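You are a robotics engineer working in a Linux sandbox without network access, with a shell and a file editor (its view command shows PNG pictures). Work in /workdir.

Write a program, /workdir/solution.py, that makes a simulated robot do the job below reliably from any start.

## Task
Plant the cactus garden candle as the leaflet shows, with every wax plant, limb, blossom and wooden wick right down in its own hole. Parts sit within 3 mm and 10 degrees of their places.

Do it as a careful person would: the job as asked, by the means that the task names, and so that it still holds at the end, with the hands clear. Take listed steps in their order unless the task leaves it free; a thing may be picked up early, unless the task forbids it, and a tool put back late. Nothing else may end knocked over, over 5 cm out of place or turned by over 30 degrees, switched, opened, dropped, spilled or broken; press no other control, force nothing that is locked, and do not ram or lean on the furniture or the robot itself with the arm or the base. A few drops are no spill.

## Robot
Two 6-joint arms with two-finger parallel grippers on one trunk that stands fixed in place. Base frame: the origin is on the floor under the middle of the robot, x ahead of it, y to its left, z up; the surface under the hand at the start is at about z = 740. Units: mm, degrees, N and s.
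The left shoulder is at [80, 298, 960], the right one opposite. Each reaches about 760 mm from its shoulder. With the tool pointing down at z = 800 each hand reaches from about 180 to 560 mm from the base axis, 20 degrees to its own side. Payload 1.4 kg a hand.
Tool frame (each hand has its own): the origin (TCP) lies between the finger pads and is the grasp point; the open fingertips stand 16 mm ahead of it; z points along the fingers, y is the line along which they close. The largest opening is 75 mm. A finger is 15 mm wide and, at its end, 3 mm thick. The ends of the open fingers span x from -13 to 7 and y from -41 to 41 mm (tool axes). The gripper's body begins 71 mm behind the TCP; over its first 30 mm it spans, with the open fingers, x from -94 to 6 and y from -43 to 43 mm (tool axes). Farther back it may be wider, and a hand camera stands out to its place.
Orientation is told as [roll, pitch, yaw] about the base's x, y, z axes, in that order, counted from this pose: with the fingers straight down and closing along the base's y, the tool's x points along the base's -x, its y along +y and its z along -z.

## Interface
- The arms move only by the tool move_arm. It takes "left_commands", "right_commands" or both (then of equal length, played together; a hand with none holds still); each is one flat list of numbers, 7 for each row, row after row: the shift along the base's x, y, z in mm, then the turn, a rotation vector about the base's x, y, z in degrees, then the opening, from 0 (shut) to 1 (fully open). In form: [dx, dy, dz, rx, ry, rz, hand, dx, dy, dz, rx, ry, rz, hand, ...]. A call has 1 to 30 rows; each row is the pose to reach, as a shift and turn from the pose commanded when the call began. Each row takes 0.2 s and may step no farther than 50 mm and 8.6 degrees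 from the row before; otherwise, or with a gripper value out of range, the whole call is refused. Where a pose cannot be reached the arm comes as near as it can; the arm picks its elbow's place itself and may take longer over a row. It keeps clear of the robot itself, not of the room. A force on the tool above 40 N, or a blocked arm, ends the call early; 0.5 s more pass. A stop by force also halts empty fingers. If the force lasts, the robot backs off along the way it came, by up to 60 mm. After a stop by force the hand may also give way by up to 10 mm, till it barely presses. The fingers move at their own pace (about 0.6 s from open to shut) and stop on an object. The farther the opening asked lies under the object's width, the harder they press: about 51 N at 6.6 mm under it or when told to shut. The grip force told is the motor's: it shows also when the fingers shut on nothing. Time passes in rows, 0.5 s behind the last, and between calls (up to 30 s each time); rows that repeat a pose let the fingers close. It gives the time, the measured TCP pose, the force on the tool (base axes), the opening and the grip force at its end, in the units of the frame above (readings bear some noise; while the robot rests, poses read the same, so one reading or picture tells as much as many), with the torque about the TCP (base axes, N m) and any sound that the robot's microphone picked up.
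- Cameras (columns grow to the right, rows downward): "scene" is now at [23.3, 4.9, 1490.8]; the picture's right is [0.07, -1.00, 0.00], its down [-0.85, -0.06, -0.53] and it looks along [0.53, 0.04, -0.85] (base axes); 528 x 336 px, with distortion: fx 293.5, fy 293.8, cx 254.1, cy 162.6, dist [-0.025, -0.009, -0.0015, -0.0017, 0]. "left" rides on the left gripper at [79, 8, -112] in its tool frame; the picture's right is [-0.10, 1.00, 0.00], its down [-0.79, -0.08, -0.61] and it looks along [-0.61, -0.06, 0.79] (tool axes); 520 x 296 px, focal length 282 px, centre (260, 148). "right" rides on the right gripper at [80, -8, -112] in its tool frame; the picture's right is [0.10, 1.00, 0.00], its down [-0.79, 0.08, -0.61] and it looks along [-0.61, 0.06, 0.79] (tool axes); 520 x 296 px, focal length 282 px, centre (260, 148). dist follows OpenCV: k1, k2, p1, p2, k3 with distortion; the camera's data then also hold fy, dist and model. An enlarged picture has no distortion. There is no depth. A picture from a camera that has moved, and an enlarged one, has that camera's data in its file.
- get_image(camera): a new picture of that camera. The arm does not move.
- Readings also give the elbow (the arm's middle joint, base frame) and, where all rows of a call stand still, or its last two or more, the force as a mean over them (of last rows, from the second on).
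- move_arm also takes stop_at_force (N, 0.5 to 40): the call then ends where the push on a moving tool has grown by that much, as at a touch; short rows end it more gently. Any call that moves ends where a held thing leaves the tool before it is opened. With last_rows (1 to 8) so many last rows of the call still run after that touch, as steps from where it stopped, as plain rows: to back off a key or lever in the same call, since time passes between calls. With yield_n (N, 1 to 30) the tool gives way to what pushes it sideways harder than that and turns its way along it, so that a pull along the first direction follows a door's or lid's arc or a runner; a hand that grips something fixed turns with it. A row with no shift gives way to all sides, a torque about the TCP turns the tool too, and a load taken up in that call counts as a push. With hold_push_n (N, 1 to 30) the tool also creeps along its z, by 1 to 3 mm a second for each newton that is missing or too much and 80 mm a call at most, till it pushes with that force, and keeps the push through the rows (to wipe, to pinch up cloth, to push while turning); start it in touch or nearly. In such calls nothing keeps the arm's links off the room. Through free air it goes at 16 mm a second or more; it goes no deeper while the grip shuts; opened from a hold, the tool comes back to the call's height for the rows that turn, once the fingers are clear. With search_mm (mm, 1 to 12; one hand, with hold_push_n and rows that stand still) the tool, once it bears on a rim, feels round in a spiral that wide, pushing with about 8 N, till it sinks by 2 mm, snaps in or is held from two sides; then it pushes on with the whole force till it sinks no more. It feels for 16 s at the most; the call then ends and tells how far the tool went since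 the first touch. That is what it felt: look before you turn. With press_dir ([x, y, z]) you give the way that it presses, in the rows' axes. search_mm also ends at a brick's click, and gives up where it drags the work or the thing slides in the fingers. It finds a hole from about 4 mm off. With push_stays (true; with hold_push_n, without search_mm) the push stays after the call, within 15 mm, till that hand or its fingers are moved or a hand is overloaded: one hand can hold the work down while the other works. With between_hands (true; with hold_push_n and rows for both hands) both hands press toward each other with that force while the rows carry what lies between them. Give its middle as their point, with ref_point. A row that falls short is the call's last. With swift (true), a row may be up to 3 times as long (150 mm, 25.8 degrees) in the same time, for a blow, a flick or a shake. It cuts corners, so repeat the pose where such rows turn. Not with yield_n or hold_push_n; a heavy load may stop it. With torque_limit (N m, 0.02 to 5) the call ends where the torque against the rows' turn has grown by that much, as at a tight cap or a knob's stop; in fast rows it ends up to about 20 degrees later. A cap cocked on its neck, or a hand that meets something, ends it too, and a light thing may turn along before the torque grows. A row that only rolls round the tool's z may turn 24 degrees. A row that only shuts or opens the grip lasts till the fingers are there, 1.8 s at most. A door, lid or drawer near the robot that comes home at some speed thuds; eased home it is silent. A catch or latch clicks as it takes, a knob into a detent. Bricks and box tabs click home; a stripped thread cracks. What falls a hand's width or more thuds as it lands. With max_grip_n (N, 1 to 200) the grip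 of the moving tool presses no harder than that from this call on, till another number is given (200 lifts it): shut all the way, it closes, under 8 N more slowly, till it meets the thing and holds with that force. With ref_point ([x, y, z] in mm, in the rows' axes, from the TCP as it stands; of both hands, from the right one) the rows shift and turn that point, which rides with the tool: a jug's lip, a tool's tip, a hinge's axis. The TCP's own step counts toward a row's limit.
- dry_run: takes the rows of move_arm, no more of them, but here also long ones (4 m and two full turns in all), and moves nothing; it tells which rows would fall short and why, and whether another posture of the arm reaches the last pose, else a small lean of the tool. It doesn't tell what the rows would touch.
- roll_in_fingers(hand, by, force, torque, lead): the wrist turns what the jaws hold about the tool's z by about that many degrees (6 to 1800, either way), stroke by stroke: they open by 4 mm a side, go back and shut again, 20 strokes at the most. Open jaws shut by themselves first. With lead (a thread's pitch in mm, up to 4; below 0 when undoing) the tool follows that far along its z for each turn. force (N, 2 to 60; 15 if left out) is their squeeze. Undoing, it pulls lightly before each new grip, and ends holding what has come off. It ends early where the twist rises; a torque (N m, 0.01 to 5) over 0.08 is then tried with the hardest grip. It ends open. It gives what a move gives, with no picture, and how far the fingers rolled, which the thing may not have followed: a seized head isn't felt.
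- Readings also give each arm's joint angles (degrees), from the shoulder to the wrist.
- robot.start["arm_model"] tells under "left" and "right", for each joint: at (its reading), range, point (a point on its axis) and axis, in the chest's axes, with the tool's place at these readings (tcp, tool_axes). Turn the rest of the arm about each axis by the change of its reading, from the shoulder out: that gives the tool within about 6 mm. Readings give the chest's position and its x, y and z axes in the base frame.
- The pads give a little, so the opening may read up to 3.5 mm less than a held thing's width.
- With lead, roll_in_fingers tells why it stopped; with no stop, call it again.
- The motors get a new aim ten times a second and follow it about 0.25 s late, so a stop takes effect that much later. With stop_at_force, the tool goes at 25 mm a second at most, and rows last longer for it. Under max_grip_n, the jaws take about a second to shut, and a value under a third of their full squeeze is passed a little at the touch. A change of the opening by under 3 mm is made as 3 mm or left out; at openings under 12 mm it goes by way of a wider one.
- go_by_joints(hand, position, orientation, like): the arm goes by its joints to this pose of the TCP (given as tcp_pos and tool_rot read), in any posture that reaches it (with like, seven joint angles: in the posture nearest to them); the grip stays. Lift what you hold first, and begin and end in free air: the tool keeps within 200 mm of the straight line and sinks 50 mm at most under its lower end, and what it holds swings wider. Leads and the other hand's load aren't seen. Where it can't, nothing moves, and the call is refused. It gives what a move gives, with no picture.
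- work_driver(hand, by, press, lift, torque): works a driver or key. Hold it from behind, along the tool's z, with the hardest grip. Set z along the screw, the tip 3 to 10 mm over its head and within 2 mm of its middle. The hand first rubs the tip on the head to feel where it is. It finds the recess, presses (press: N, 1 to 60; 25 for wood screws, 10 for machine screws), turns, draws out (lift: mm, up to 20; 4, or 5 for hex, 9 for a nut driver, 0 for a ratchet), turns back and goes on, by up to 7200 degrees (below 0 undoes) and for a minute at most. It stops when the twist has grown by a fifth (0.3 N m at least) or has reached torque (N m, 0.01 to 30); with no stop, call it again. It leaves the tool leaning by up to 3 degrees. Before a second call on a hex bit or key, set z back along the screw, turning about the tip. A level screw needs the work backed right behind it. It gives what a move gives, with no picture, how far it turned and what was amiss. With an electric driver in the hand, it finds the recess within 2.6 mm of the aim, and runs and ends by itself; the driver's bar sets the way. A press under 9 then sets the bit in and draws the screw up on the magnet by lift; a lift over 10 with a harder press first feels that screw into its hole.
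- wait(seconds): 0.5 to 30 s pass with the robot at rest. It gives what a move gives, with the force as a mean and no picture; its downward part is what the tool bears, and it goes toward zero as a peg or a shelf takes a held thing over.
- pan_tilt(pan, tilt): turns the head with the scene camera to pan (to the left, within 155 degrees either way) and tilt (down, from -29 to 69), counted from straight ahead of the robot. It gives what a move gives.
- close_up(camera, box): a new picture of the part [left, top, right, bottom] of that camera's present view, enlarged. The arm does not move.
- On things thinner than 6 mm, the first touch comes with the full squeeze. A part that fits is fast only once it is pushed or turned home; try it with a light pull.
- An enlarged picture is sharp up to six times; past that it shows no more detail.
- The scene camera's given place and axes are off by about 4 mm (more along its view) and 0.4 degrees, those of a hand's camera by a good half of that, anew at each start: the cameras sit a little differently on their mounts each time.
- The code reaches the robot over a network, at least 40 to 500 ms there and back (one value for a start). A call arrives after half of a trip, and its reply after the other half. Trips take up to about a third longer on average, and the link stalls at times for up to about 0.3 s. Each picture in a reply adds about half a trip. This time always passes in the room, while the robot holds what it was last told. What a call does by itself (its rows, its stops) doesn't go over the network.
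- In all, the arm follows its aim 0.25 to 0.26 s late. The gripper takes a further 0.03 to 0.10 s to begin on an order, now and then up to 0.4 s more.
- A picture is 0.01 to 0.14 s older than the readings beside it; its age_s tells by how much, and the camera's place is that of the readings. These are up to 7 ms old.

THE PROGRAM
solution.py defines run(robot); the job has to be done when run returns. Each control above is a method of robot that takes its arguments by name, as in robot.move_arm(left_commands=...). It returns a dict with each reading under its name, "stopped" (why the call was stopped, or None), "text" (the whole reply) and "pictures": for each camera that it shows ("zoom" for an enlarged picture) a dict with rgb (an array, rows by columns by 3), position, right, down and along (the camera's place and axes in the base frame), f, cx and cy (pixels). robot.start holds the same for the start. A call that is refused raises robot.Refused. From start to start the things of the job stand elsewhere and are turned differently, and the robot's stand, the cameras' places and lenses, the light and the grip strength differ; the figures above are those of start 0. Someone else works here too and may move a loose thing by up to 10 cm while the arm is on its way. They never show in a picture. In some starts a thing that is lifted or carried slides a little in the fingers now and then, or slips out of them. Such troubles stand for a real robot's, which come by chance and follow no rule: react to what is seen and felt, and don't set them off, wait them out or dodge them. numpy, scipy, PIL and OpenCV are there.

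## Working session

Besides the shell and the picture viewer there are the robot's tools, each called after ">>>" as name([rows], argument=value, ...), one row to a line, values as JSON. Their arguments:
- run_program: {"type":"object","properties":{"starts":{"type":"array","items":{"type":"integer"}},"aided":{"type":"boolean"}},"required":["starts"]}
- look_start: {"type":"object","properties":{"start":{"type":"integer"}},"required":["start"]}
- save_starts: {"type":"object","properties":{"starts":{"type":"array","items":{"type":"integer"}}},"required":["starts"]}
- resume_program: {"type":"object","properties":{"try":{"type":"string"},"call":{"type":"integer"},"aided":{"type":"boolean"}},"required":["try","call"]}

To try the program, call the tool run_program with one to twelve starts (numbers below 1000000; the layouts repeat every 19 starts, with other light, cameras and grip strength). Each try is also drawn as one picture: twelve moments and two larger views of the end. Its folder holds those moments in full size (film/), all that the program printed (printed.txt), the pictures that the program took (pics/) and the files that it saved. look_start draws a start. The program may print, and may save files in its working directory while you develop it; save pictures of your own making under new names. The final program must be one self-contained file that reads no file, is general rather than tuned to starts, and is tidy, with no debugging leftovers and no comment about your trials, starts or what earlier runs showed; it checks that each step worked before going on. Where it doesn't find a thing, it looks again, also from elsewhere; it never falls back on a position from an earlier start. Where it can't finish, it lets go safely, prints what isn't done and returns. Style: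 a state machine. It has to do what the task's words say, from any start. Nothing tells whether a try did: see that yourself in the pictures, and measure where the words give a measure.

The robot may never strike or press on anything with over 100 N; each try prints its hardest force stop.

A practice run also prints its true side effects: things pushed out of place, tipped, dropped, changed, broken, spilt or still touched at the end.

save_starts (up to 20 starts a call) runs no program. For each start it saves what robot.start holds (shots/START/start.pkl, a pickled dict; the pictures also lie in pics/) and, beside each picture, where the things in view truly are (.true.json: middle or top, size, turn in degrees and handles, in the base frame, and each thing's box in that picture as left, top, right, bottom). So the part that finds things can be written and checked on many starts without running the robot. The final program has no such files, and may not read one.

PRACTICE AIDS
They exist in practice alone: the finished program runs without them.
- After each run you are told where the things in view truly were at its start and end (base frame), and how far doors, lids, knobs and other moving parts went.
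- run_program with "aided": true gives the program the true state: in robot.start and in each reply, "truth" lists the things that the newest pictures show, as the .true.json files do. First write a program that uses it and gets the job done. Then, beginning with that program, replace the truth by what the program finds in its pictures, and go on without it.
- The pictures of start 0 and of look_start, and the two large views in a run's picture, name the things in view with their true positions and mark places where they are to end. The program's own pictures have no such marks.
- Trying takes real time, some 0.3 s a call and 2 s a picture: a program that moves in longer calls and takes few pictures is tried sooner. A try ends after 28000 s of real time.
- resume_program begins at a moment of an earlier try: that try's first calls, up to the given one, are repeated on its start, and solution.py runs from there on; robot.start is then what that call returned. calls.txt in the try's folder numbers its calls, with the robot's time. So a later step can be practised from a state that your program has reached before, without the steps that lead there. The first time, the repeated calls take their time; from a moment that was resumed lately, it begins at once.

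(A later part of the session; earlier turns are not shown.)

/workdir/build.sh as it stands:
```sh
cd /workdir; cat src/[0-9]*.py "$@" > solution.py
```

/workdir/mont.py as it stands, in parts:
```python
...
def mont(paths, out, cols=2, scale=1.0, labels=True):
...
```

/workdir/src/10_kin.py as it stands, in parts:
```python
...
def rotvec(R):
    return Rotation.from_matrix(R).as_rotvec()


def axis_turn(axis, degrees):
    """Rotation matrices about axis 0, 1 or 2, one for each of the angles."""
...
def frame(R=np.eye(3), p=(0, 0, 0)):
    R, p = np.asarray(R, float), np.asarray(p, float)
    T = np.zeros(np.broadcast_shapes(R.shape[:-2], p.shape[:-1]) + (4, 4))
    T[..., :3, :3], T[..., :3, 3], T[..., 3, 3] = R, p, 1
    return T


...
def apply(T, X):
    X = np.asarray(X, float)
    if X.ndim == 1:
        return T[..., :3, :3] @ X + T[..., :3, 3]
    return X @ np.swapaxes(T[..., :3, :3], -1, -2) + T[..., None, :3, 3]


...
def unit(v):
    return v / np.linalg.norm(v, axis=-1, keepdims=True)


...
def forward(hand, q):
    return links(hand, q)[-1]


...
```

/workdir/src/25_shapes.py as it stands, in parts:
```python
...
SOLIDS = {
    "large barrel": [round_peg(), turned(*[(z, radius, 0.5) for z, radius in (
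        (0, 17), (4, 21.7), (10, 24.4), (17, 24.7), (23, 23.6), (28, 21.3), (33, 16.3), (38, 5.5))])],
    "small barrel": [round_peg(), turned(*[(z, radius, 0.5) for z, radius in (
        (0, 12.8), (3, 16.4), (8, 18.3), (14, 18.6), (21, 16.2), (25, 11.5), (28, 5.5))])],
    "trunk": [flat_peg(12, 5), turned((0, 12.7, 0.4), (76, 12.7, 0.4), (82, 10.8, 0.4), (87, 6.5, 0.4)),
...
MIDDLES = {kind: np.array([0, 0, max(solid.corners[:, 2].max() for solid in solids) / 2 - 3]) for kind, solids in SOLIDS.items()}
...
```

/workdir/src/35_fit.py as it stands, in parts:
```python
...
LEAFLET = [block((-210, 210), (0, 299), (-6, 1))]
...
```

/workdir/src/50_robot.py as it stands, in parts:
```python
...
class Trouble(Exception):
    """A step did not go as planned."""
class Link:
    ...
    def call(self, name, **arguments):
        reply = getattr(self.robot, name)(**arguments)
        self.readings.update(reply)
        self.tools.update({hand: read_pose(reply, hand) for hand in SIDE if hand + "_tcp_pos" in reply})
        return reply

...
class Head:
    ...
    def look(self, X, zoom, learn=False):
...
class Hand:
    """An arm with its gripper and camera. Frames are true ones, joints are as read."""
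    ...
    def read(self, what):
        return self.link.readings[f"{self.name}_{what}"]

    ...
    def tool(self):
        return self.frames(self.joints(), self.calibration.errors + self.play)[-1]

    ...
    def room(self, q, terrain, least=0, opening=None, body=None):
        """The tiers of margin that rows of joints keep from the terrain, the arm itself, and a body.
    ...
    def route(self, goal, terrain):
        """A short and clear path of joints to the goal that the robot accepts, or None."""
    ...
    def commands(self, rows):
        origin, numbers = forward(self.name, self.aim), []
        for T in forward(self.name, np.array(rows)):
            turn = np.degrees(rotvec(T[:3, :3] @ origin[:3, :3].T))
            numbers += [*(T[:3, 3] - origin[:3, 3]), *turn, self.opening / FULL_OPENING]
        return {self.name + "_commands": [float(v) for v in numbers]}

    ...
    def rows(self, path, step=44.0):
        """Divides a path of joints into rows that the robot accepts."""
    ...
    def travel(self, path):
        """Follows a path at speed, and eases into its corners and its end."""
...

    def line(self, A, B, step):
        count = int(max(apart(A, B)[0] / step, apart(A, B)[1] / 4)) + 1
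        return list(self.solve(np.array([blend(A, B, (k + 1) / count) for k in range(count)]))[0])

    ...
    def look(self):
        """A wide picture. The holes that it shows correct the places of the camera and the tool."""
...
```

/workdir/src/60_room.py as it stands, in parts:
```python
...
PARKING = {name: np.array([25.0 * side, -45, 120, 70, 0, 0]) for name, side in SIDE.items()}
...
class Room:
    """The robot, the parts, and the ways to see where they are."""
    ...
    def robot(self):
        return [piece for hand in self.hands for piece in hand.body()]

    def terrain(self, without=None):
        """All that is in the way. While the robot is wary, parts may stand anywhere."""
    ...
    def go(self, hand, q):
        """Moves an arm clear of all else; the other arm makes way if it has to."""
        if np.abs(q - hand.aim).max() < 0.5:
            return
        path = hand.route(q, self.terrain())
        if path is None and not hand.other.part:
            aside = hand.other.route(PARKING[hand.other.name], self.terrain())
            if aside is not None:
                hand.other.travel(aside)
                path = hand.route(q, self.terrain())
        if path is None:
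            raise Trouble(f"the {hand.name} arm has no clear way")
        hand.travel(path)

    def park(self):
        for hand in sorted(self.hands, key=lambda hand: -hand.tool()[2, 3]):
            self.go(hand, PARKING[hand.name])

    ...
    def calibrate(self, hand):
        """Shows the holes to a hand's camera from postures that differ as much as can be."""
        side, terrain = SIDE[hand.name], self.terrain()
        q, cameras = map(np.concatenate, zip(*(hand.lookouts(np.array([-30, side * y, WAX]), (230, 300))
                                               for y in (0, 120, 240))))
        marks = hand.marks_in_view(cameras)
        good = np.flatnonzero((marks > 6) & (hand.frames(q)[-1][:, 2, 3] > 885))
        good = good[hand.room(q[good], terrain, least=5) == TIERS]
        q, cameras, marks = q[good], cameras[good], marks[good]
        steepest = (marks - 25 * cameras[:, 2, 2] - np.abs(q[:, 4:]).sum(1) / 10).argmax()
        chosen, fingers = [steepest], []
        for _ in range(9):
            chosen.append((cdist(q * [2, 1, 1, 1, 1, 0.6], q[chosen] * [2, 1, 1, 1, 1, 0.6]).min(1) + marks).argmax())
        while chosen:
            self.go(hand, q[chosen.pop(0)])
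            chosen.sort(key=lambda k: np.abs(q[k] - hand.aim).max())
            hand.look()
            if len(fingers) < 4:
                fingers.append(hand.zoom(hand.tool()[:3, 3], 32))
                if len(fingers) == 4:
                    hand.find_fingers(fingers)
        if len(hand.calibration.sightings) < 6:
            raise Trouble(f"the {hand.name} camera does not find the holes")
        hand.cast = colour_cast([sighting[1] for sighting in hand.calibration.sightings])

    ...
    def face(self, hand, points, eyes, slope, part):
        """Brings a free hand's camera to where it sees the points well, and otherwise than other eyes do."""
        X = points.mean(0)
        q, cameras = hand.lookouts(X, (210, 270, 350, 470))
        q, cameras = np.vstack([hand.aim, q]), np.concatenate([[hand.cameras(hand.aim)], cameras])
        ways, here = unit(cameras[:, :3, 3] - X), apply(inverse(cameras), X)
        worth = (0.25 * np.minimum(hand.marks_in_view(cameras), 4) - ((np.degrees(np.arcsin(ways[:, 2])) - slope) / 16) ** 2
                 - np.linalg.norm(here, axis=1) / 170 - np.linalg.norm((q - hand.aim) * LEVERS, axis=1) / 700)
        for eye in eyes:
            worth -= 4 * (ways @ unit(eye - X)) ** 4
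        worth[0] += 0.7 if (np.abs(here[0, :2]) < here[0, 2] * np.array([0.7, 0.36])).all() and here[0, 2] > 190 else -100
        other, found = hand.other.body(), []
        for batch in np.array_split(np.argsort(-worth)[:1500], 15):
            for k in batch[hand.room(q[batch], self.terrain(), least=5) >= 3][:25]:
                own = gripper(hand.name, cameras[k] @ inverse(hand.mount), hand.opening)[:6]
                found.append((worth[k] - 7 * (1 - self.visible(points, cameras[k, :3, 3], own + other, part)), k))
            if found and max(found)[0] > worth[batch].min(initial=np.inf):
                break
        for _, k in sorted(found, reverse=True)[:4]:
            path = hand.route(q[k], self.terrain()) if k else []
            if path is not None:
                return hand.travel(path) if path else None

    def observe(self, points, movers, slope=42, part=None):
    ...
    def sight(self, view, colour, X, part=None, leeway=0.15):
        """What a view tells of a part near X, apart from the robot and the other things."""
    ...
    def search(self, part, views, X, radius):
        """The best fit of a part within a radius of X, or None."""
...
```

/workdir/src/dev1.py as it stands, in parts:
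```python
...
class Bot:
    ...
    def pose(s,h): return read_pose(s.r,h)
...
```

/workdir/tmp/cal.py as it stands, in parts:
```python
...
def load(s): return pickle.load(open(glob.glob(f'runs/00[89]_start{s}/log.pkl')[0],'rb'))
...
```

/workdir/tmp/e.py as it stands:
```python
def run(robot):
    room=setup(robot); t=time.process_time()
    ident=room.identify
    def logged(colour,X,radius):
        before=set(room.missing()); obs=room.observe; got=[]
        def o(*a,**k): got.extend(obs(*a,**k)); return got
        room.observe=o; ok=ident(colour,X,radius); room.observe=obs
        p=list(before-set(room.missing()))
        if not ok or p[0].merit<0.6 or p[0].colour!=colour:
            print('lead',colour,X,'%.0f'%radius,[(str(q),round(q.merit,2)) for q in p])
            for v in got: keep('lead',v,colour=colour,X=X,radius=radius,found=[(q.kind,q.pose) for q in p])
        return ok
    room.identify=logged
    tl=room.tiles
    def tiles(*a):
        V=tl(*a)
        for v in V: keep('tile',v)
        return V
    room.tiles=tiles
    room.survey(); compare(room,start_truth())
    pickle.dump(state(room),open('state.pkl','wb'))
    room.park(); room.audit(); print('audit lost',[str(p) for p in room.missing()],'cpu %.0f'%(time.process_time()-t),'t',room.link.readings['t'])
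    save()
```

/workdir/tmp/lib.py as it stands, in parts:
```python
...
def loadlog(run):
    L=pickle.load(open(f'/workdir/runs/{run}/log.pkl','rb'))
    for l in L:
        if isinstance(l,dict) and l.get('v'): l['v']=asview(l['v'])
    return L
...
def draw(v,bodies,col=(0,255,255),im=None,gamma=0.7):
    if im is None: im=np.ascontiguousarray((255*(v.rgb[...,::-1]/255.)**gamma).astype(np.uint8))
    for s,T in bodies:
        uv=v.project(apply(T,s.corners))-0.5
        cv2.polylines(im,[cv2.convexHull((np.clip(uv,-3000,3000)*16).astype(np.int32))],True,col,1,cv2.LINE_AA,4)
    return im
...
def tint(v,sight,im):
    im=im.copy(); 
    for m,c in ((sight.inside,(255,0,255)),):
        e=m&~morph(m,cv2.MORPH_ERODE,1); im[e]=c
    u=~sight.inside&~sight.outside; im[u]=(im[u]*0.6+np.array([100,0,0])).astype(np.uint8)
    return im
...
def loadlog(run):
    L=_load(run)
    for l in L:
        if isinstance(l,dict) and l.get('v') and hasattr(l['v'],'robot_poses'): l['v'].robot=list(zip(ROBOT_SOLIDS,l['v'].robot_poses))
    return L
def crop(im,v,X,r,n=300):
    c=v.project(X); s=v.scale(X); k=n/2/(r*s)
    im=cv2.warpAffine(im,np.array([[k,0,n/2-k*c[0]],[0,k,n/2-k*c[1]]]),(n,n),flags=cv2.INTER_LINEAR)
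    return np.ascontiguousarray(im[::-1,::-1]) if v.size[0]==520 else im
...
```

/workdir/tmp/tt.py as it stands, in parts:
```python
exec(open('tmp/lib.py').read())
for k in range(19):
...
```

View /workdir/runs/022_start0/film.png

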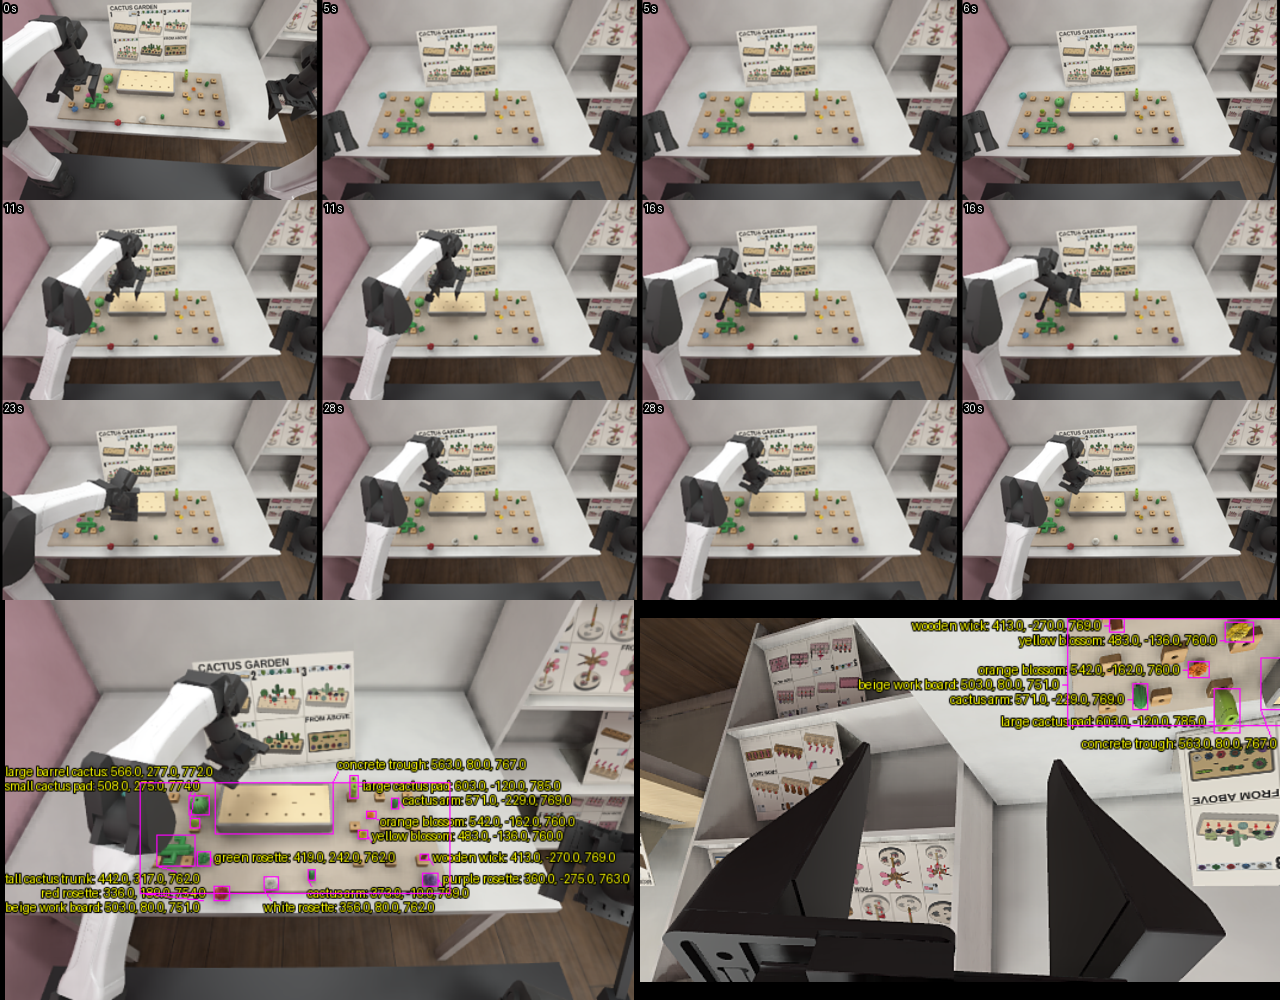

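```bash
cd /workdir && python3 - <<'E'
def sub(f,a,b,c=1):
    s=open(f).read(); assert a in s,(f,a); open(f,'w').write(s.replace(a,b,c))
f='src/60_room.py'
sub(f,'''            self.go(hand, q[chosen.pop(0)])
            chosen.sort(key=lambda k: np.abs(q[k] - hand.aim).max())
            hand.look()
''','''            if not hand.reach(q[chosen.pop(0)], terrain):
                continue
            chosen.sort(key=lambda k: np.abs(q[k] - hand.aim).max())
            hand.look()
''')
s=open(f).read()
a=s.index('        if np.abs(q - hand.aim).max() < 0.5:'); b=s.index('    def park')
s=s[:a]+'''        for makes_way in (False, True):
            if makes_way and not hand.other.part:
                hand.other.reach(PARKING[hand.other.name], self.terrain())
            if hand.reach(q, self.terrain()):
                return
        raise Trouble(f"the {hand.name} arm has no clear way")

'''+s[b:]
s=s.replace('''            path = hand.route(q[k], self.terrain()) if k else []
            if path is not None:
                return hand.travel(path) if path else None
''','''            if hand.reach(q[k], self.terrain()):
                break
''')
open(f,'w').write(s)
sub('src/50_robot.py','''    def line(self, A''','''    def reach(self, goal, terrain):
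        """Goes to some joints if there is a clear way."""
        path = self.route(goal, terrain) if np.abs(goal - self.aim).max() > 0.5 else []
        if path:
            self.travel(path)
        return path is not None

    def line(self, A''')
open('src/dev3.py','a').write('''REFUSED=[]
def accepts(self,rows):
    R=rows[::-(len(rows) // 30 + 1)][:30][::-1]
    try: text=self.link.call("dry_run", **self.commands(R))['text']
    except self.link.robot.Refused as e: text='fall short REFUSED '+str(e)
    if 'fall short' in text:
        REFUSED.append((self.name,self.aim,np.array(R),text)); pickle.dump(REFUSED,open('refused.pkl','wb'))
    return 'fall short' not in text
Hand.accepts=accepts
''')
E
sh build.sh src/dev3.py tmp/e.py && python3 -c "import solution"
```

```text
(no output)
```

>>> run_program(starts=[0,3,1,2,4,5])

```text
start 0: the program ran to its end; ended at 250 s after 280 calls; force stops 0; side effects: none; picture: runs/023_start0/film.png
truly, at the start (base frame, mm): large barrel cactus middle [566.0, 277.0, 772.0], turned -113.0 degrees; tall cactus trunk middle [442.0, 317.0, 762.0], turned -179.0 degrees; large cactus pad middle [603.0, -120.0, 785.0], turned 0.0 degrees; cactus arm middle [373.0, -10.0, 769.0], turned -68.0 degrees; cactus arm middle [571.0, -229.0, 769.0], turned 14.0 degrees; small cactus pad middle [508.0, 275.0, 774.0], turned -90.0 degrees; small cactus pad middle [508.0, 350.0, 774.0], turned -90.0 degrees; pink blossom middle [471.0, 361.0, 760.0], turned 155.0 degrees; yellow blossom middle [483.0, -136.0, 760.0], turned 163.0 degrees; orange blossom middle [542.0, -162.0, 760.0], turned 151.0 degrees; purple rosette middle [360.0, -275.0, 763.0], turned 54.0 degrees; green rosette middle [419.0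, 242.0, 762.0], turned 21.0 degrees; red rosette middle [336.0, 189.0, 754.0], turned 136.0 degrees; blue rosette middle [388.0, 403.0, 762.0], turned -4.0 degrees; white rosette middle [356.0, 80.0, 762.0], turned 33.0 degrees; wooden wick middle [413.0, -195.0, 769.0], turned -90.0 degrees
truly, at the end (base frame, mm): large barrel cactus middle [566.0, 277.0, 772.0], turned -113.0 degrees; tall cactus trunk middle [442.0, 317.0, 762.0], turned -179.0 degrees; small barrel cactus middle [621.0, 489.0, 758.0], turned 138.0 degrees; large cactus pad middle [603.0, -120.0, 785.0], turned 0.0 degrees; cactus arm middle [373.0, -10.0, 769.0], turned -68.0 degrees; cactus arm middle [571.0, -229.0, 769.0], turned 14.0 degrees; small cactus pad middle [508.0, 275.0, 774.0], turned -90.0 degrees; small cactus pad middle [508.0, 350.0, 774.0], turned -90.0 degrees; pink blossom middle [471.0, 361.0, 760.0], turned 155.0 degrees; yellow blossom middle [483.0, -136.0, 760.0], turned 163.0 degrees; orange blossom middle [542.0, -162.0, 760.0], turned 151.0 degrees; purple rosette middle [360.0, -275.0, 763.0], turned 54.0 degrees; green rosette middle [419.0, 242.0, 762.0], turned 21.0 degrees; red rosette middle [336.0, 189.0, 754.0], turned 136.0 degrees; blue rosette middle [388.0, 403.0, 762.0], turned -4.0 degrees; white rosette middle [356.0, 80.0, 762.0], turned 33.0 degrees
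audit lost [] cpu 45 t 249.5

start 3: the program ran to its end; ended at 284 s after 250 calls; force stops 0; side effects: none; picture: runs/023_start3/film.png
truly, at the start (base frame, mm): large barrel cactus middle [760.0, 214.0, 763.0], turned 134.0 degrees; tall cactus trunk middle [560.0, 291.0, 763.0], turned 51.0 degrees; small barrel cactus middle [798.0, 313.0, 756.0], turned -163.0 degrees; large cactus pad middle [653.0, -220.0, 785.0], turned 0.0 degrees; cactus arm middle [500.0, -359.0, 769.0], turned -113.0 degrees; cactus arm middle [490.0, -150.0, 769.0], turned 168.0 degrees; small cactus pad middle [558.0, 175.0, 774.0], turned -90.0 degrees; small cactus pad middle [558.0, 250.0, 774.0], turned -90.0 degrees; pink blossom middle [525.0, 249.0, 760.0], turned -128.0 degrees; yellow blossom middle [601.0, -209.0, 760.0], turned -59.0 degrees; purple rosette middle [415.0, -199.0, 763.0], turned 35.0 degrees; green rosette middle [702.0, 388.0, 753.0], turned 60.0 degrees; red rosette middle [394.0, 170.0, 763.0], turned -71.0 degrees; blue rosette middle [555.0, 376.0, 762.0], turned 178.0 degrees; white rosette middle [396.0, 38.0, 762.0], turned 111.0 degrees; wooden wick middle [463.0, -295.0, 769.0], turned -90.0 degrees
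truly, at the end (base frame, mm): large barrel cactus middle [760.0, 214.0, 763.0], turned 134.0 degrees; tall cactus trunk middle [560.0, 291.0, 763.0], turned 51.0 degrees; small barrel cactus middle [798.0, 313.0, 756.0], turned -163.0 degrees; large cactus pad middle [653.0, -220.0, 785.0], turned 0.0 degrees; cactus arm middle [500.0, -359.0, 769.0], turned -113.0 degrees; cactus arm middle [490.0, -150.0, 769.0], turned 168.0 degrees; small cactus pad middle [558.0, 175.0, 774.0], turned -90.0 degrees; small cactus pad middle [558.0, 250.0, 774.0], turned -90.0 degrees; pink blossom middle [525.0, 249.0, 760.0], turned -128.0 degrees; yellow blossom middle [601.0, -209.0, 760.0], turned -59.0 degrees; orange blossom middle [612.0, -277.0, 760.0], turned 66.0 degrees; purple rosette middle [415.0, -199.0, 763.0], turned 35.0 degrees; green rosette middle [702.0, 388.0, 753.0], turned 60.0 degrees; red rosette middle [394.0, 170.0, 763.0], turned -71.0 degrees; blue rosette middle [555.0, 376.0, 762.0], turned 178.0 degrees; white rosette middle [396.0, 38.0, 762.0], turned 111.0 degrees
audit lost [] cpu 44 t 283.2

start 1: the program ran to its end; ended at 242 s after 254 calls; force stops 0; side effects: none; picture: runs/023_start1/film.png
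truly, at the start (base frame, mm): large barrel cactus middle [619.0, 114.0, 772.0], turned 89.0 degrees; tall cactus trunk middle [621.0, 225.0, 764.0], turned 0.0 degrees; small barrel cactus middle [590.0, 402.0, 759.0], turned 138.0 degrees; cactus arm middle [397.0, -313.0, 769.0], turned -81.0 degrees; cactus arm middle [603.0, -378.0, 769.0], turned -171.0 degrees; small cactus pad middle [558.0, 125.0, 774.0], turned -90.0 degrees; small cactus pad middle [558.0, 200.0, 774.0], turned -90.0 degrees; pink blossom middle [508.0, 231.0, 760.0], turned -109.0 degrees; orange blossom middle [519.0, -350.0, 760.0], turned 123.0 degrees; purple rosette middle [476.0, -218.0, 763.0], turned -139.0 degrees; green rosette middle [469.0, -71.0, 762.0], turned -157.0 degrees; red rosette middle [470.0, 315.0, 763.0], turned -23.0 degrees; blue rosette middle [458.0, 88.0, 762.0], turned -88.0 degrees; white rosette middle [493.0, 33.0, 762.0], turned -71.0 degrees; wooden wick middle [463.0, -345.0, 769.0], turned -90.0 degrees; wooden wick middle [463.0, -420.0, 769.0], turned -90.0 degrees
truly, at the end (base frame, mm): large barrel cactus middle [619.0, 114.0, 772.0], turned 89.0 degrees; tall cactus trunk middle [621.0, 225.0, 764.0], turned 0.0 degrees; small barrel cactus middle [590.0, 402.0, 759.0], turned 138.0 degrees; large cactus pad middle [653.0, -270.0, 785.0], turned 0.0 degrees; cactus arm middle [397.0, -313.0, 769.0], turned -81.0 degrees; cactus arm middle [603.0, -378.0, 769.0], turned -171.0 degrees; small cactus pad middle [558.0, 125.0, 774.0], turned -90.0 degrees; small cactus pad middle [558.0, 200.0, 774.0], turned -90.0 degrees; pink blossom middle [508.0, 231.0, 760.0], turned -109.0 degrees; yellow blossom middle [558.0, -270.0, 765.0],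 turned -90.0 degrees; orange blossom middle [519.0, -350.0, 760.0], turned 123.0 degrees; purple rosette middle [476.0, -218.0, 763.0], turned -139.0 degrees; green rosette middle [469.0, -71.0, 762.0], turned -157.0 degrees; red rosette middle [470.0, 315.0, 763.0], turned -23.0 degrees; blue rosette middle [458.0, 88.0, 762.0], turned -88.0 degrees; white rosette middle [493.0, 33.0, 762.0], turned -71.0 degrees
large barrel cactus [  6. 184. 772.] d [ 0.91  1.22 -1.18] tilt 0 13 merit 0.77
audit lost [] cpu 47 t 241.9

start 2: the program ran to its end; ended at 357 s after 317 calls; force stops 0; side effects: none; picture: runs/023_start2/film.png
truly, at the start (base frame, mm): large barrel cactus middle [553.0, 280.0, 777.0], turned -90.0 degrees; tall cactus trunk middle [553.0, 355.0, 802.0], turned 0.0 degrees; small barrel cactus middle [566.0, 470.0, 767.0], turned -132.0 degrees; large cactus pad middle [553.0, -120.0, 785.0], turned 0.0 degrees; cactus arm middle [604.0, -150.0, 769.0], turned 155.0 degrees; cactus arm middle [419.0, -113.0, 769.0], turned 134.0 degrees; small cactus pad middle [458.0, 275.0, 774.0], turned -90.0 degrees; small cactus pad middle [458.0, 350.0, 774.0], turned -90.0 degrees; pink blossom middle [413.0, 401.0, 760.0], turned -36.0 degrees; yellow blossom middle [415.0, -170.0, 760.0], turned 177.0 degrees; purple rosette middle [396.0, -53.0, 763.0], turned 121.0 degrees; green rosette middle [355.0, 379.0, 760.0], turned 18.0 degrees; red rosette middle [313.0, 475.0, 763.0], turned -75.0 degrees; blue rosette middle [301.0, 287.0, 762.0], turned 26.0 degrees; white rosette middle [289.0, -59.0, 753.0], turned 54.0 degrees; wooden wick middle [363.0, -195.0, 769.0], turned -90.0 degrees
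truly, at the end (base frame, mm): large barrel cactus middle [553.0, 280.0, 777.0], turned -90.0 degrees; tall cactus trunk middle [553.0, 355.0, 802.0], turned 0.0 degrees; small barrel cactus middle [566.0, 470.0, 767.0], turned -132.0 degrees; large cactus pad middle [553.0, -120.0, 785.0], turned 0.0 degrees; cactus arm middle [604.0, -150.0, 769.0], turned 155.0 degrees; cactus arm middle [419.0, -113.0, 769.0], turned 134.0 degrees; small cactus pad middle [458.0, 275.0, 774.0], turned -90.0 degrees; small cactus pad middle [458.0, 350.0, 774.0], turned -90.0 degrees; pink blossom middle [413.0, 401.0, 760.0], turned -36.0 degrees; yellow blossom middle [415.0, -170.0, 760.0], turned 177.0 degrees; orange blossom middle [508.0, -192.0, 760.0], turned 46.0 degrees; purple rosette middle [396.0, -53.0, 763.0], turned 121.0 degrees; green rosette middle [355.0, 379.0, 760.0], turned 18.0 degrees; red rosette middle [313.0, 475.0, 763.0], turned -75.0 degrees; blue rosette middle [301.0, 287.0, 762.0], turned 26.0 degrees; white rosette middle [289.0, -59.0, 753.0], turned 54.0 degrees
lead green [  98.89 -231.61  761.  ] 18 [('lime large pad', np.float64(1.01))]
lead teal [ 59.83 396.54 761.  ] 21 []
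white rosette [-224. -139.  753.] d [0.17 0.33 2.08] tilt 0 0 merit 0.93
audit lost [] cpu 45 t 355.7

start 4: the program ran to its end; ended at 361 s after 294 calls; force stops 0; side effects: none; picture: runs/023_start4/film.png
truly, at the start (base frame, mm): large barrel cactus middle [553.0, 130.0, 777.0], turned -90.0 degrees; tall cactus trunk middle [518.0, 215.0, 764.0], turned 147.0 degrees; small barrel cactus middle [516.0, 338.0, 758.0], turned -34.0 degrees; large cactus pad middle [553.0, -270.0, 785.0], turned 0.0 degrees; cactus arm middle [600.0, -455.0, 769.0], turned -128.0 degrees; cactus arm middle [400.0, -415.0, 769.0], turned 53.0 degrees; small cactus pad middle [458.0, 125.0, 774.0], turned -90.0 degrees; small cactus pad middle [458.0, 200.0, 774.0], turned -90.0 degrees; pink blossom middle [434.0, 274.0, 760.0], turned 167.0 degrees; yellow blossom middle [486.0, -292.0, 760.0], turned 16.0 degrees; orange blossom middle [421.0, -363.0, 760.0], turned -57.0 degrees; purple rosette middle [363.0, -136.0, 763.0], turned -170.0 degrees; green rosette middle [323.0, 55.0, 762.0], turned -62.0 degrees; red rosette middle [606.0, 268.0, 763.0], turned -10.0 degrees; blue rosette middle [306.0, 161.0, 762.0], turned 180.0 degrees; white rosette middle [618.0, -314.0, 753.0], turned -156.0 degrees
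truly, at the end (base frame, mm): large barrel cactus middle [553.0, 130.0, 777.0], turned -90.0 degrees; tall cactus trunk middle [518.0, 215.0, 764.0], turned 147.0 degrees; small barrel cactus middle [516.0, 338.0, 758.0], turned -34.0 degrees; large cactus pad middle [553.0, -270.0, 785.0], turned 0.0 degrees; cactus arm middle [600.0, -455.0, 769.0], turned -128.0 degrees; cactus arm middle [400.0, -415.0, 769.0], turned 53.0 degrees; small cactus pad middle [458.0, 125.0, 774.0], turned -90.0 degrees; small cactus pad middle [458.0, 200.0, 774.0], turned -90.0 degrees; pink blossom middle [434.0, 274.0, 760.0], turned 167.0 degrees; yellow blossom middle [486.0, -292.0, 760.0], turned 16.0 degrees; orange blossom middle [421.0, -363.0, 760.0], turned -57.0 degrees; purple rosette middle [363.0, -136.0, 763.0], turned -170.0 degrees; green rosette middle [323.0, 55.0, 762.0], turned -62.0 degrees; red rosette middle [606.0, 268.0, 763.0], turned -10.0 degrees; blue rosette middle [306.0, 161.0, 762.0], turned 180.0 degrees; white rosette middle [618.0, -314.0, 753.0], turned -156.0 degrees
lead white [ 55.61  86.05 795.  ] 28 []
white rosette [ 105. -244.  753.] d [-1.53  2.2   4.74] tilt 0 0 merit 0.97
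audit lost [] cpu 47 t 359.6

start 5: the program ran to its end; ended at 302 s after 255 calls; force stops 0; side effects: none; picture: runs/023_start5/film.png
truly, at the start (base frame, mm): large barrel cactus middle [603.0, 280.0, 777.0], turned -90.0 degrees; tall cactus trunk middle [603.0, 355.0, 802.0], turned 0.0 degrees; small barrel cactus middle [697.0, 529.0, 758.0], turned 91.0 degrees; large cactus pad middle [603.0, -120.0, 785.0], turned 0.0 degrees; cactus arm middle [518.0, -219.0, 769.0], turned 130.0 degrees; cactus arm middle [660.0, -158.0, 769.0], turned 102.0 degrees; small cactus pad middle [508.0, 275.0, 774.0], turned -90.0 degrees; small cactus pad middle [508.0, 350.0, 774.0], turned -90.0 degrees; pink blossom middle [540.0, 388.0, 760.0], turned -13.0 degrees; yellow blossom middle [439.0, -78.0, 760.0], turned -12.0 degrees; orange blossom middle [515.0, -167.0, 760.0], turned 11.0 degrees; purple rosette middle [547.0, -284.0, 763.0], turned 151.0 degrees; green rosette middle [411.0, 95.0, 762.0], turned -33.0 degrees; red rosette middle [521.0, 484.0, 754.0], turned 134.0 degrees; blue rosette middle [417.0, 318.0, 762.0], turned 18.0 degrees; white rosette middle [383.0, -151.0, 762.0], turned -122.0 degrees
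truly, at the end (base frame, mm): large barrel cactus middle [603.0, 280.0, 777.0], turned -90.0 degrees; tall cactus trunk middle [603.0, 355.0, 802.0], turned 0.0 degrees; small barrel cactus middle [697.0, 529.0, 758.0], turned 91.0 degrees; large cactus pad middle [603.0, -120.0, 785.0], turned 0.0 degrees; cactus arm middle [518.0, -219.0, 769.0], turned 130.0 degrees; cactus arm middle [660.0, -158.0, 769.0], turned 102.0 degrees; small cactus pad middle [508.0, 275.0, 774.0], turned -90.0 degrees; small cactus pad middle [508.0, 350.0, 774.0], turned -90.0 degrees; yellow blossom middle [439.0, -78.0, 760.0], turned -12.0 degrees; orange blossom middle [515.0, -167.0, 760.0], turned 11.0 degrees; purple rosette middle [547.0, -284.0, 763.0], turned 151.0 degrees; green rosette middle [411.0, 95.0, 762.0], turned -33.0 degrees; red rosette middle [521.0, 484.0, 754.0], turned 134.0 degrees; blue rosette middle [417.0, 318.0, 762.0], turned 18.0 degrees; white rosette middle [383.0, -151.0, 762.0], turned -122.0 degrees; wooden wick middle [413.0, -195.0, 769.0], turned -90.0 degrees
lead teal [131.02 447.05 761.  ] 20 [('teal small barrel', np.float64(0.44))]
small barrel cactus [134. 449. 758.] d [ 12.51   4.16 -15.56] tilt 180 0 merit 0.44
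audit lost [] cpu 47 t 300.2
```

```bash
cd /workdir && cat > tmp/r.py <<'E'
exec(open('tmp/lib.py').read())
for f in sorted(glob.glob(f'runs/{sys.argv[1]}_start*/refused.pkl')):
    seen=set()
    for name,aim,R,text in pickle.load(open(f,'rb')):
        k=tuple(R[-1].round(1))
        if k in seen: continue
        seen.add(k); print(f[5:16],name,len(R),R[-1].round(),text[:330].replace('\n',' '))
E
python3 tmp/r.py 023
cat > tmp/v3.py <<'E'
exec(open('tmp/lib.py').read())
ims=[]
for run in sys.argv[1:]:
    L=loadlog(run)
    for l in L:
        if l['tag']=='lead':
            v=l['v']; im=draw(v,[(s,p) for k,p in l['found'] for s in SOLIDS[k]])
            ims.append(crop(im,v,l['X'],l['radius']+22,260))
mont(ims,'tmp/a.png',6,1)
E
python3 tmp/v3.py 023_start5 023_start2 023_start4
```

```text
023_start0/ left 26 [ -7.   1. 124.  23.  -4. -74.] left hand would fall short: row 25, 26 (row 25: joint 6 at its end (1 is at the shoulder); short by 2.0 mm and 164.0 degrees; another posture of the arm reaches the last pose)
023_start0/ left 16 [-26.  40.  78.  21. -22. 106.] left hand would fall short: row 14, 15, 16 (row 14: joint 4 at its end (1 is at the shoulder); short by 16.0 mm and 172.0 degrees; another posture of the arm reaches the last pose)
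023_start0/ left 26 [-33.  33.  90.  11.  -7.  88.] left hand would fall short: row 25, 26 (row 25: the arm can't take that pose from this posture; short by 11.0 mm and 184.0 degrees; another posture of the arm reaches the last pose)
023_start0/ left 26 [ -3.  35.  78.  59.  22. -78.] left hand would fall short: row 26 (row 26: joint 6 at its end (1 is at the shoulder); short by 3.0 mm and 163.0 degrees; another posture of the arm reaches the last pose)
023_start2/ left 16 [  5.  41.  66.  65.   8. -75.] left hand would fall short: row 14 (row 14: joint 6 at its end (1 is at the shoulder); short by 11.0 mm and 185.0 degrees; another posture of the arm reaches the last pose)
023_start2/ left 26 [ -5.  26.  92.  57.  22. -74.] left hand would fall short: row 24, 25, 26 (row 24: joint 6 at its end (1 is at the shoulder); short by 5.0 mm and 182.0 degrees; another posture of the arm reaches the last pose)
023_start2/ left 26 [ -3.  21. 101.  49.  20. -57.] left hand would fall short: row 26 (row 26: joint 6 at its end (1 is at the shoulder); short by 7.0 mm and 187.0 degrees; another posture of the arm reaches the last pose)
023_start3/ right 26 [ -4.  53.  45.  73.   3. -99.] right hand would fall short: row 25, 26 (row 25: joint 4 at its end (1 is at the shoulder); short by 9.0 mm and 308.0 degrees; another posture of the arm reaches the last pose)
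023_start4/ left 17 [ -25.   34.   80.   66.   20. -101.] left hand would fall short: row 15, 16, 17 (row 15: joint 6 at its end (1 is at the shoulder); short by 8.0 mm and 164.0 degrees; another posture of the arm reaches the last pose)
023_start4/ left 27 [-25.  28.  90.  57.  20. -85.] left hand would fall short: row 26, 27 (row 26: joint 6 at its end (1 is at the shoulder); short by 6.0 mm and 170.0 degrees; another posture of the arm reaches the last pose)
023_start4/ right 16 [ 40.  55.  51.  30.  14. -92.] right hand would fall short: row 16 (row 16: the arm is stretched; short by 23.0 mm and 283.0 degrees; another posture of the arm reaches the last pose)
023_start4/ right 26 [ 13.  30.  86.  61. -21.  91.] right hand would fall short: row 25, 26 (row 25: joint 6 at its end (1 is at the shoulder); short by 8.0 mm and 163.0 degrees; another posture of the arm reaches the last pose)
023_start4/ right 16 [ 13.  37.  74.  70. -21. 107.] right hand would fall short: row 14, 15, 16 (row 14: joint 6 at its end (1 is at the shoulder); short by 13.0 mm and 160.0 degrees; another posture of the arm reaches the last pose)
023_start5/ left 26 [ -7.   3. 122.  23.  -4. -74.] left hand would fall short: row 25, 26 (row 25: joint 6 at its end (1 is at the shoulder); short by 2.0 mm and 164.0 degrees; another posture of the arm reaches the last pose)
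023_start5/ left 26 [ -1.  36.  78.  60.  17. -78.] left hand would fall short: row 24, 25, 26 (row 24: joint 6 at its end (1 is at the shoulder); short by 7.0 mm and 180.0 degrees; another posture of the arm reaches the last pose)
```

View /workdir/tmp/a.png

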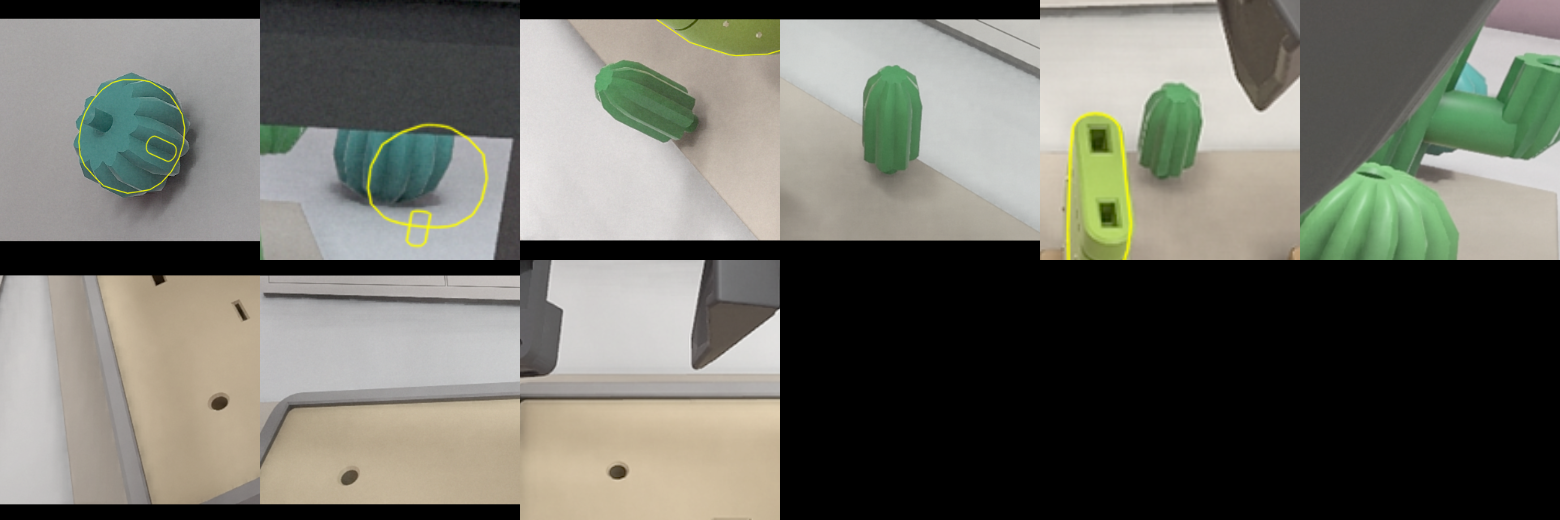

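```bash
cd /workdir && python3 - <<'E'
def sub(f,a,b,c=1):
    s=open(f).read(); assert a in s,(f,a); open(f,'w').write(s.replace(a,b,c))
sub('src/50_robot.py','''        origin, numbers = forward(self.name, self.aim), []
        for T in forward(self.name, np.array(rows)):
            turn = np.degrees(rotvec(T[:3, :3] @ origin[:3, :3].T))
''','''        origin, numbers, turn = forward(self.name, self.aim), [], np.zeros(3)
        for T in forward(self.name, np.array(rows)):
            short = np.degrees(rotvec(T[:3, :3] @ origin[:3, :3].T))
            turn = min(short, short - 360 * unit(short + 1e-9), key=lambda v: np.linalg.norm(v - turn))
''')
open('tmp/lib.py','a').write('''
class FakeRobot:
    class Refused(Exception): pass
    def __init__(s):
        s.start=pickle.load(open(glob.glob('/workdir/shots/*/start.pkl')[0],'rb'))
    def dry_run(s,**k): return dict(text='ok')
def stateroom(run,name='state.pkl'):
    S=pickle.load(open(f'/workdir/runs/{run}/{name}','rb')); r=Room(FakeRobot()); r.wary=False
    r.link.base=S['base']; r.leaflet=[(LEAFLET[0],S['leaflet'])]
    for p,(T,m) in zip(r.parts,S['parts']): p.pose,p.merit=T,m
    for h in r.hands:
        d=S['hands'][h.name]; h.calibration.errors=d['e']; h.calibration.doubt=d['doubt']; h.mount=d['mount']; h.given_mount=d['given']; put(h,PARKING[h.name])
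    return r
def put(h,q):
    h.aim=np.array(q,float); h.link.tools[h.name]=forward(h.name,h.aim)
    if h.part: h.part.pose=h.tool()@h.hold
''')
E
cat > tmp/t7.py <<'E'
exec(open('tmp/lib.py').read())
run='023_start5'
L=loadlog(run); room=stateroom(run)
G=[l for l in L if l['tag']=='lead']; V=[l['v'] for l in G]; X=G[0]['X']
part=room.parts[3]; part.pose=None
_fp=fit_part
def fit_part(*a):
    f=_fp(*a); print('guess tilt %.0f'%np.degrees(np.arccos(a[2][2,2])),apply(a[2],MIDDLES[a[0]]),'-> %.0f'%np.degrees(np.arccos(f.pose[2,2])),apply(f.pose,MIDDLES[a[0]]),'%.2f %.2f %.2f %.2f'%(f.merit,f.agree,f.clash,f.spill),f.shifts.ravel()); return f
f=room.search(part,V,X,26)
T=frame(axis_turn(1,180),[134,449,768])
ims=[crop(draw(v,[(s,T) for s in SOLIDS[part.kind]],im=tint(v,room.sight(v,'teal',X,part),draw(v,[]))),v,X,45,400) for v in V]
print([(v.slack,v.eye) for v in V])
mont(ims,'tmp/a.png',3,1)
E
ls shots | head -3; python3 tmp/t7.py
```

```text
0
1
10
guess tilt 0 [133.39 449.04 758.  ] -> 11 [145.06 452.55 744.77] 0.40 0.56 0.06 0.03 [ 0.71  0.33  0.31 -0.7 ]
guess tilt 180 [135.55 449.71 756.  ] -> 173 [144.32 452.74 747.38] 0.36 0.58 0.08 0.03 [ 0.72  0.34  0.29 -0.7 ]
guess tilt 135 [133.39 449.04 758.  ] -> 148 [146.12 452.72 744.96] 0.26 0.52 0.00 0.08 [ 0.86  0.4   0.37 -0.83]
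guess tilt 30 [134.27 438.64 754.  ] -> 15 [145.69 452.72 744.35] 0.54 0.56 0.00 0.04 [ 0.66  0.29  0.26 -0.63]
guess tilt 180 [133.74 437.32 756.  ] -> 154 [146.18 452.66 745.23] 0.15 0.52 0.05 0.03 [ 0.54  0.23  0.2  -0.55]
guess tilt 135 [132.44 443.17 758.  ] -> 128 [142.26 451.97 746.57] 0.10 0.36 0.07 0.16 [ 0.64  0.33  0.4  -0.53]
guess tilt 165 [145.69 452.72 744.35] -> 151 [146.96 452.93 744.55] 0.28 0.59 0.00 0.03 [ 0.51  0.24  0.19 -0.51]
guess tilt 15 [145.69 452.72 744.35] -> 11 [146.44 453.02 743.98] 0.56 0.58 0.00 0.04 [ 0.54  0.26  0.21 -0.54]
guess tilt 0 [145.69 452.72 744.35] -> 0 [146.51 453.16 743.94] 0.52 0.54 0.00 0.04 [ 0.56  0.27  0.21 -0.57]
[(0.4, array([-117.49,  370.96,  990.86])), (0.4, array([ -27.68, -479.47,  962.08]))]
```

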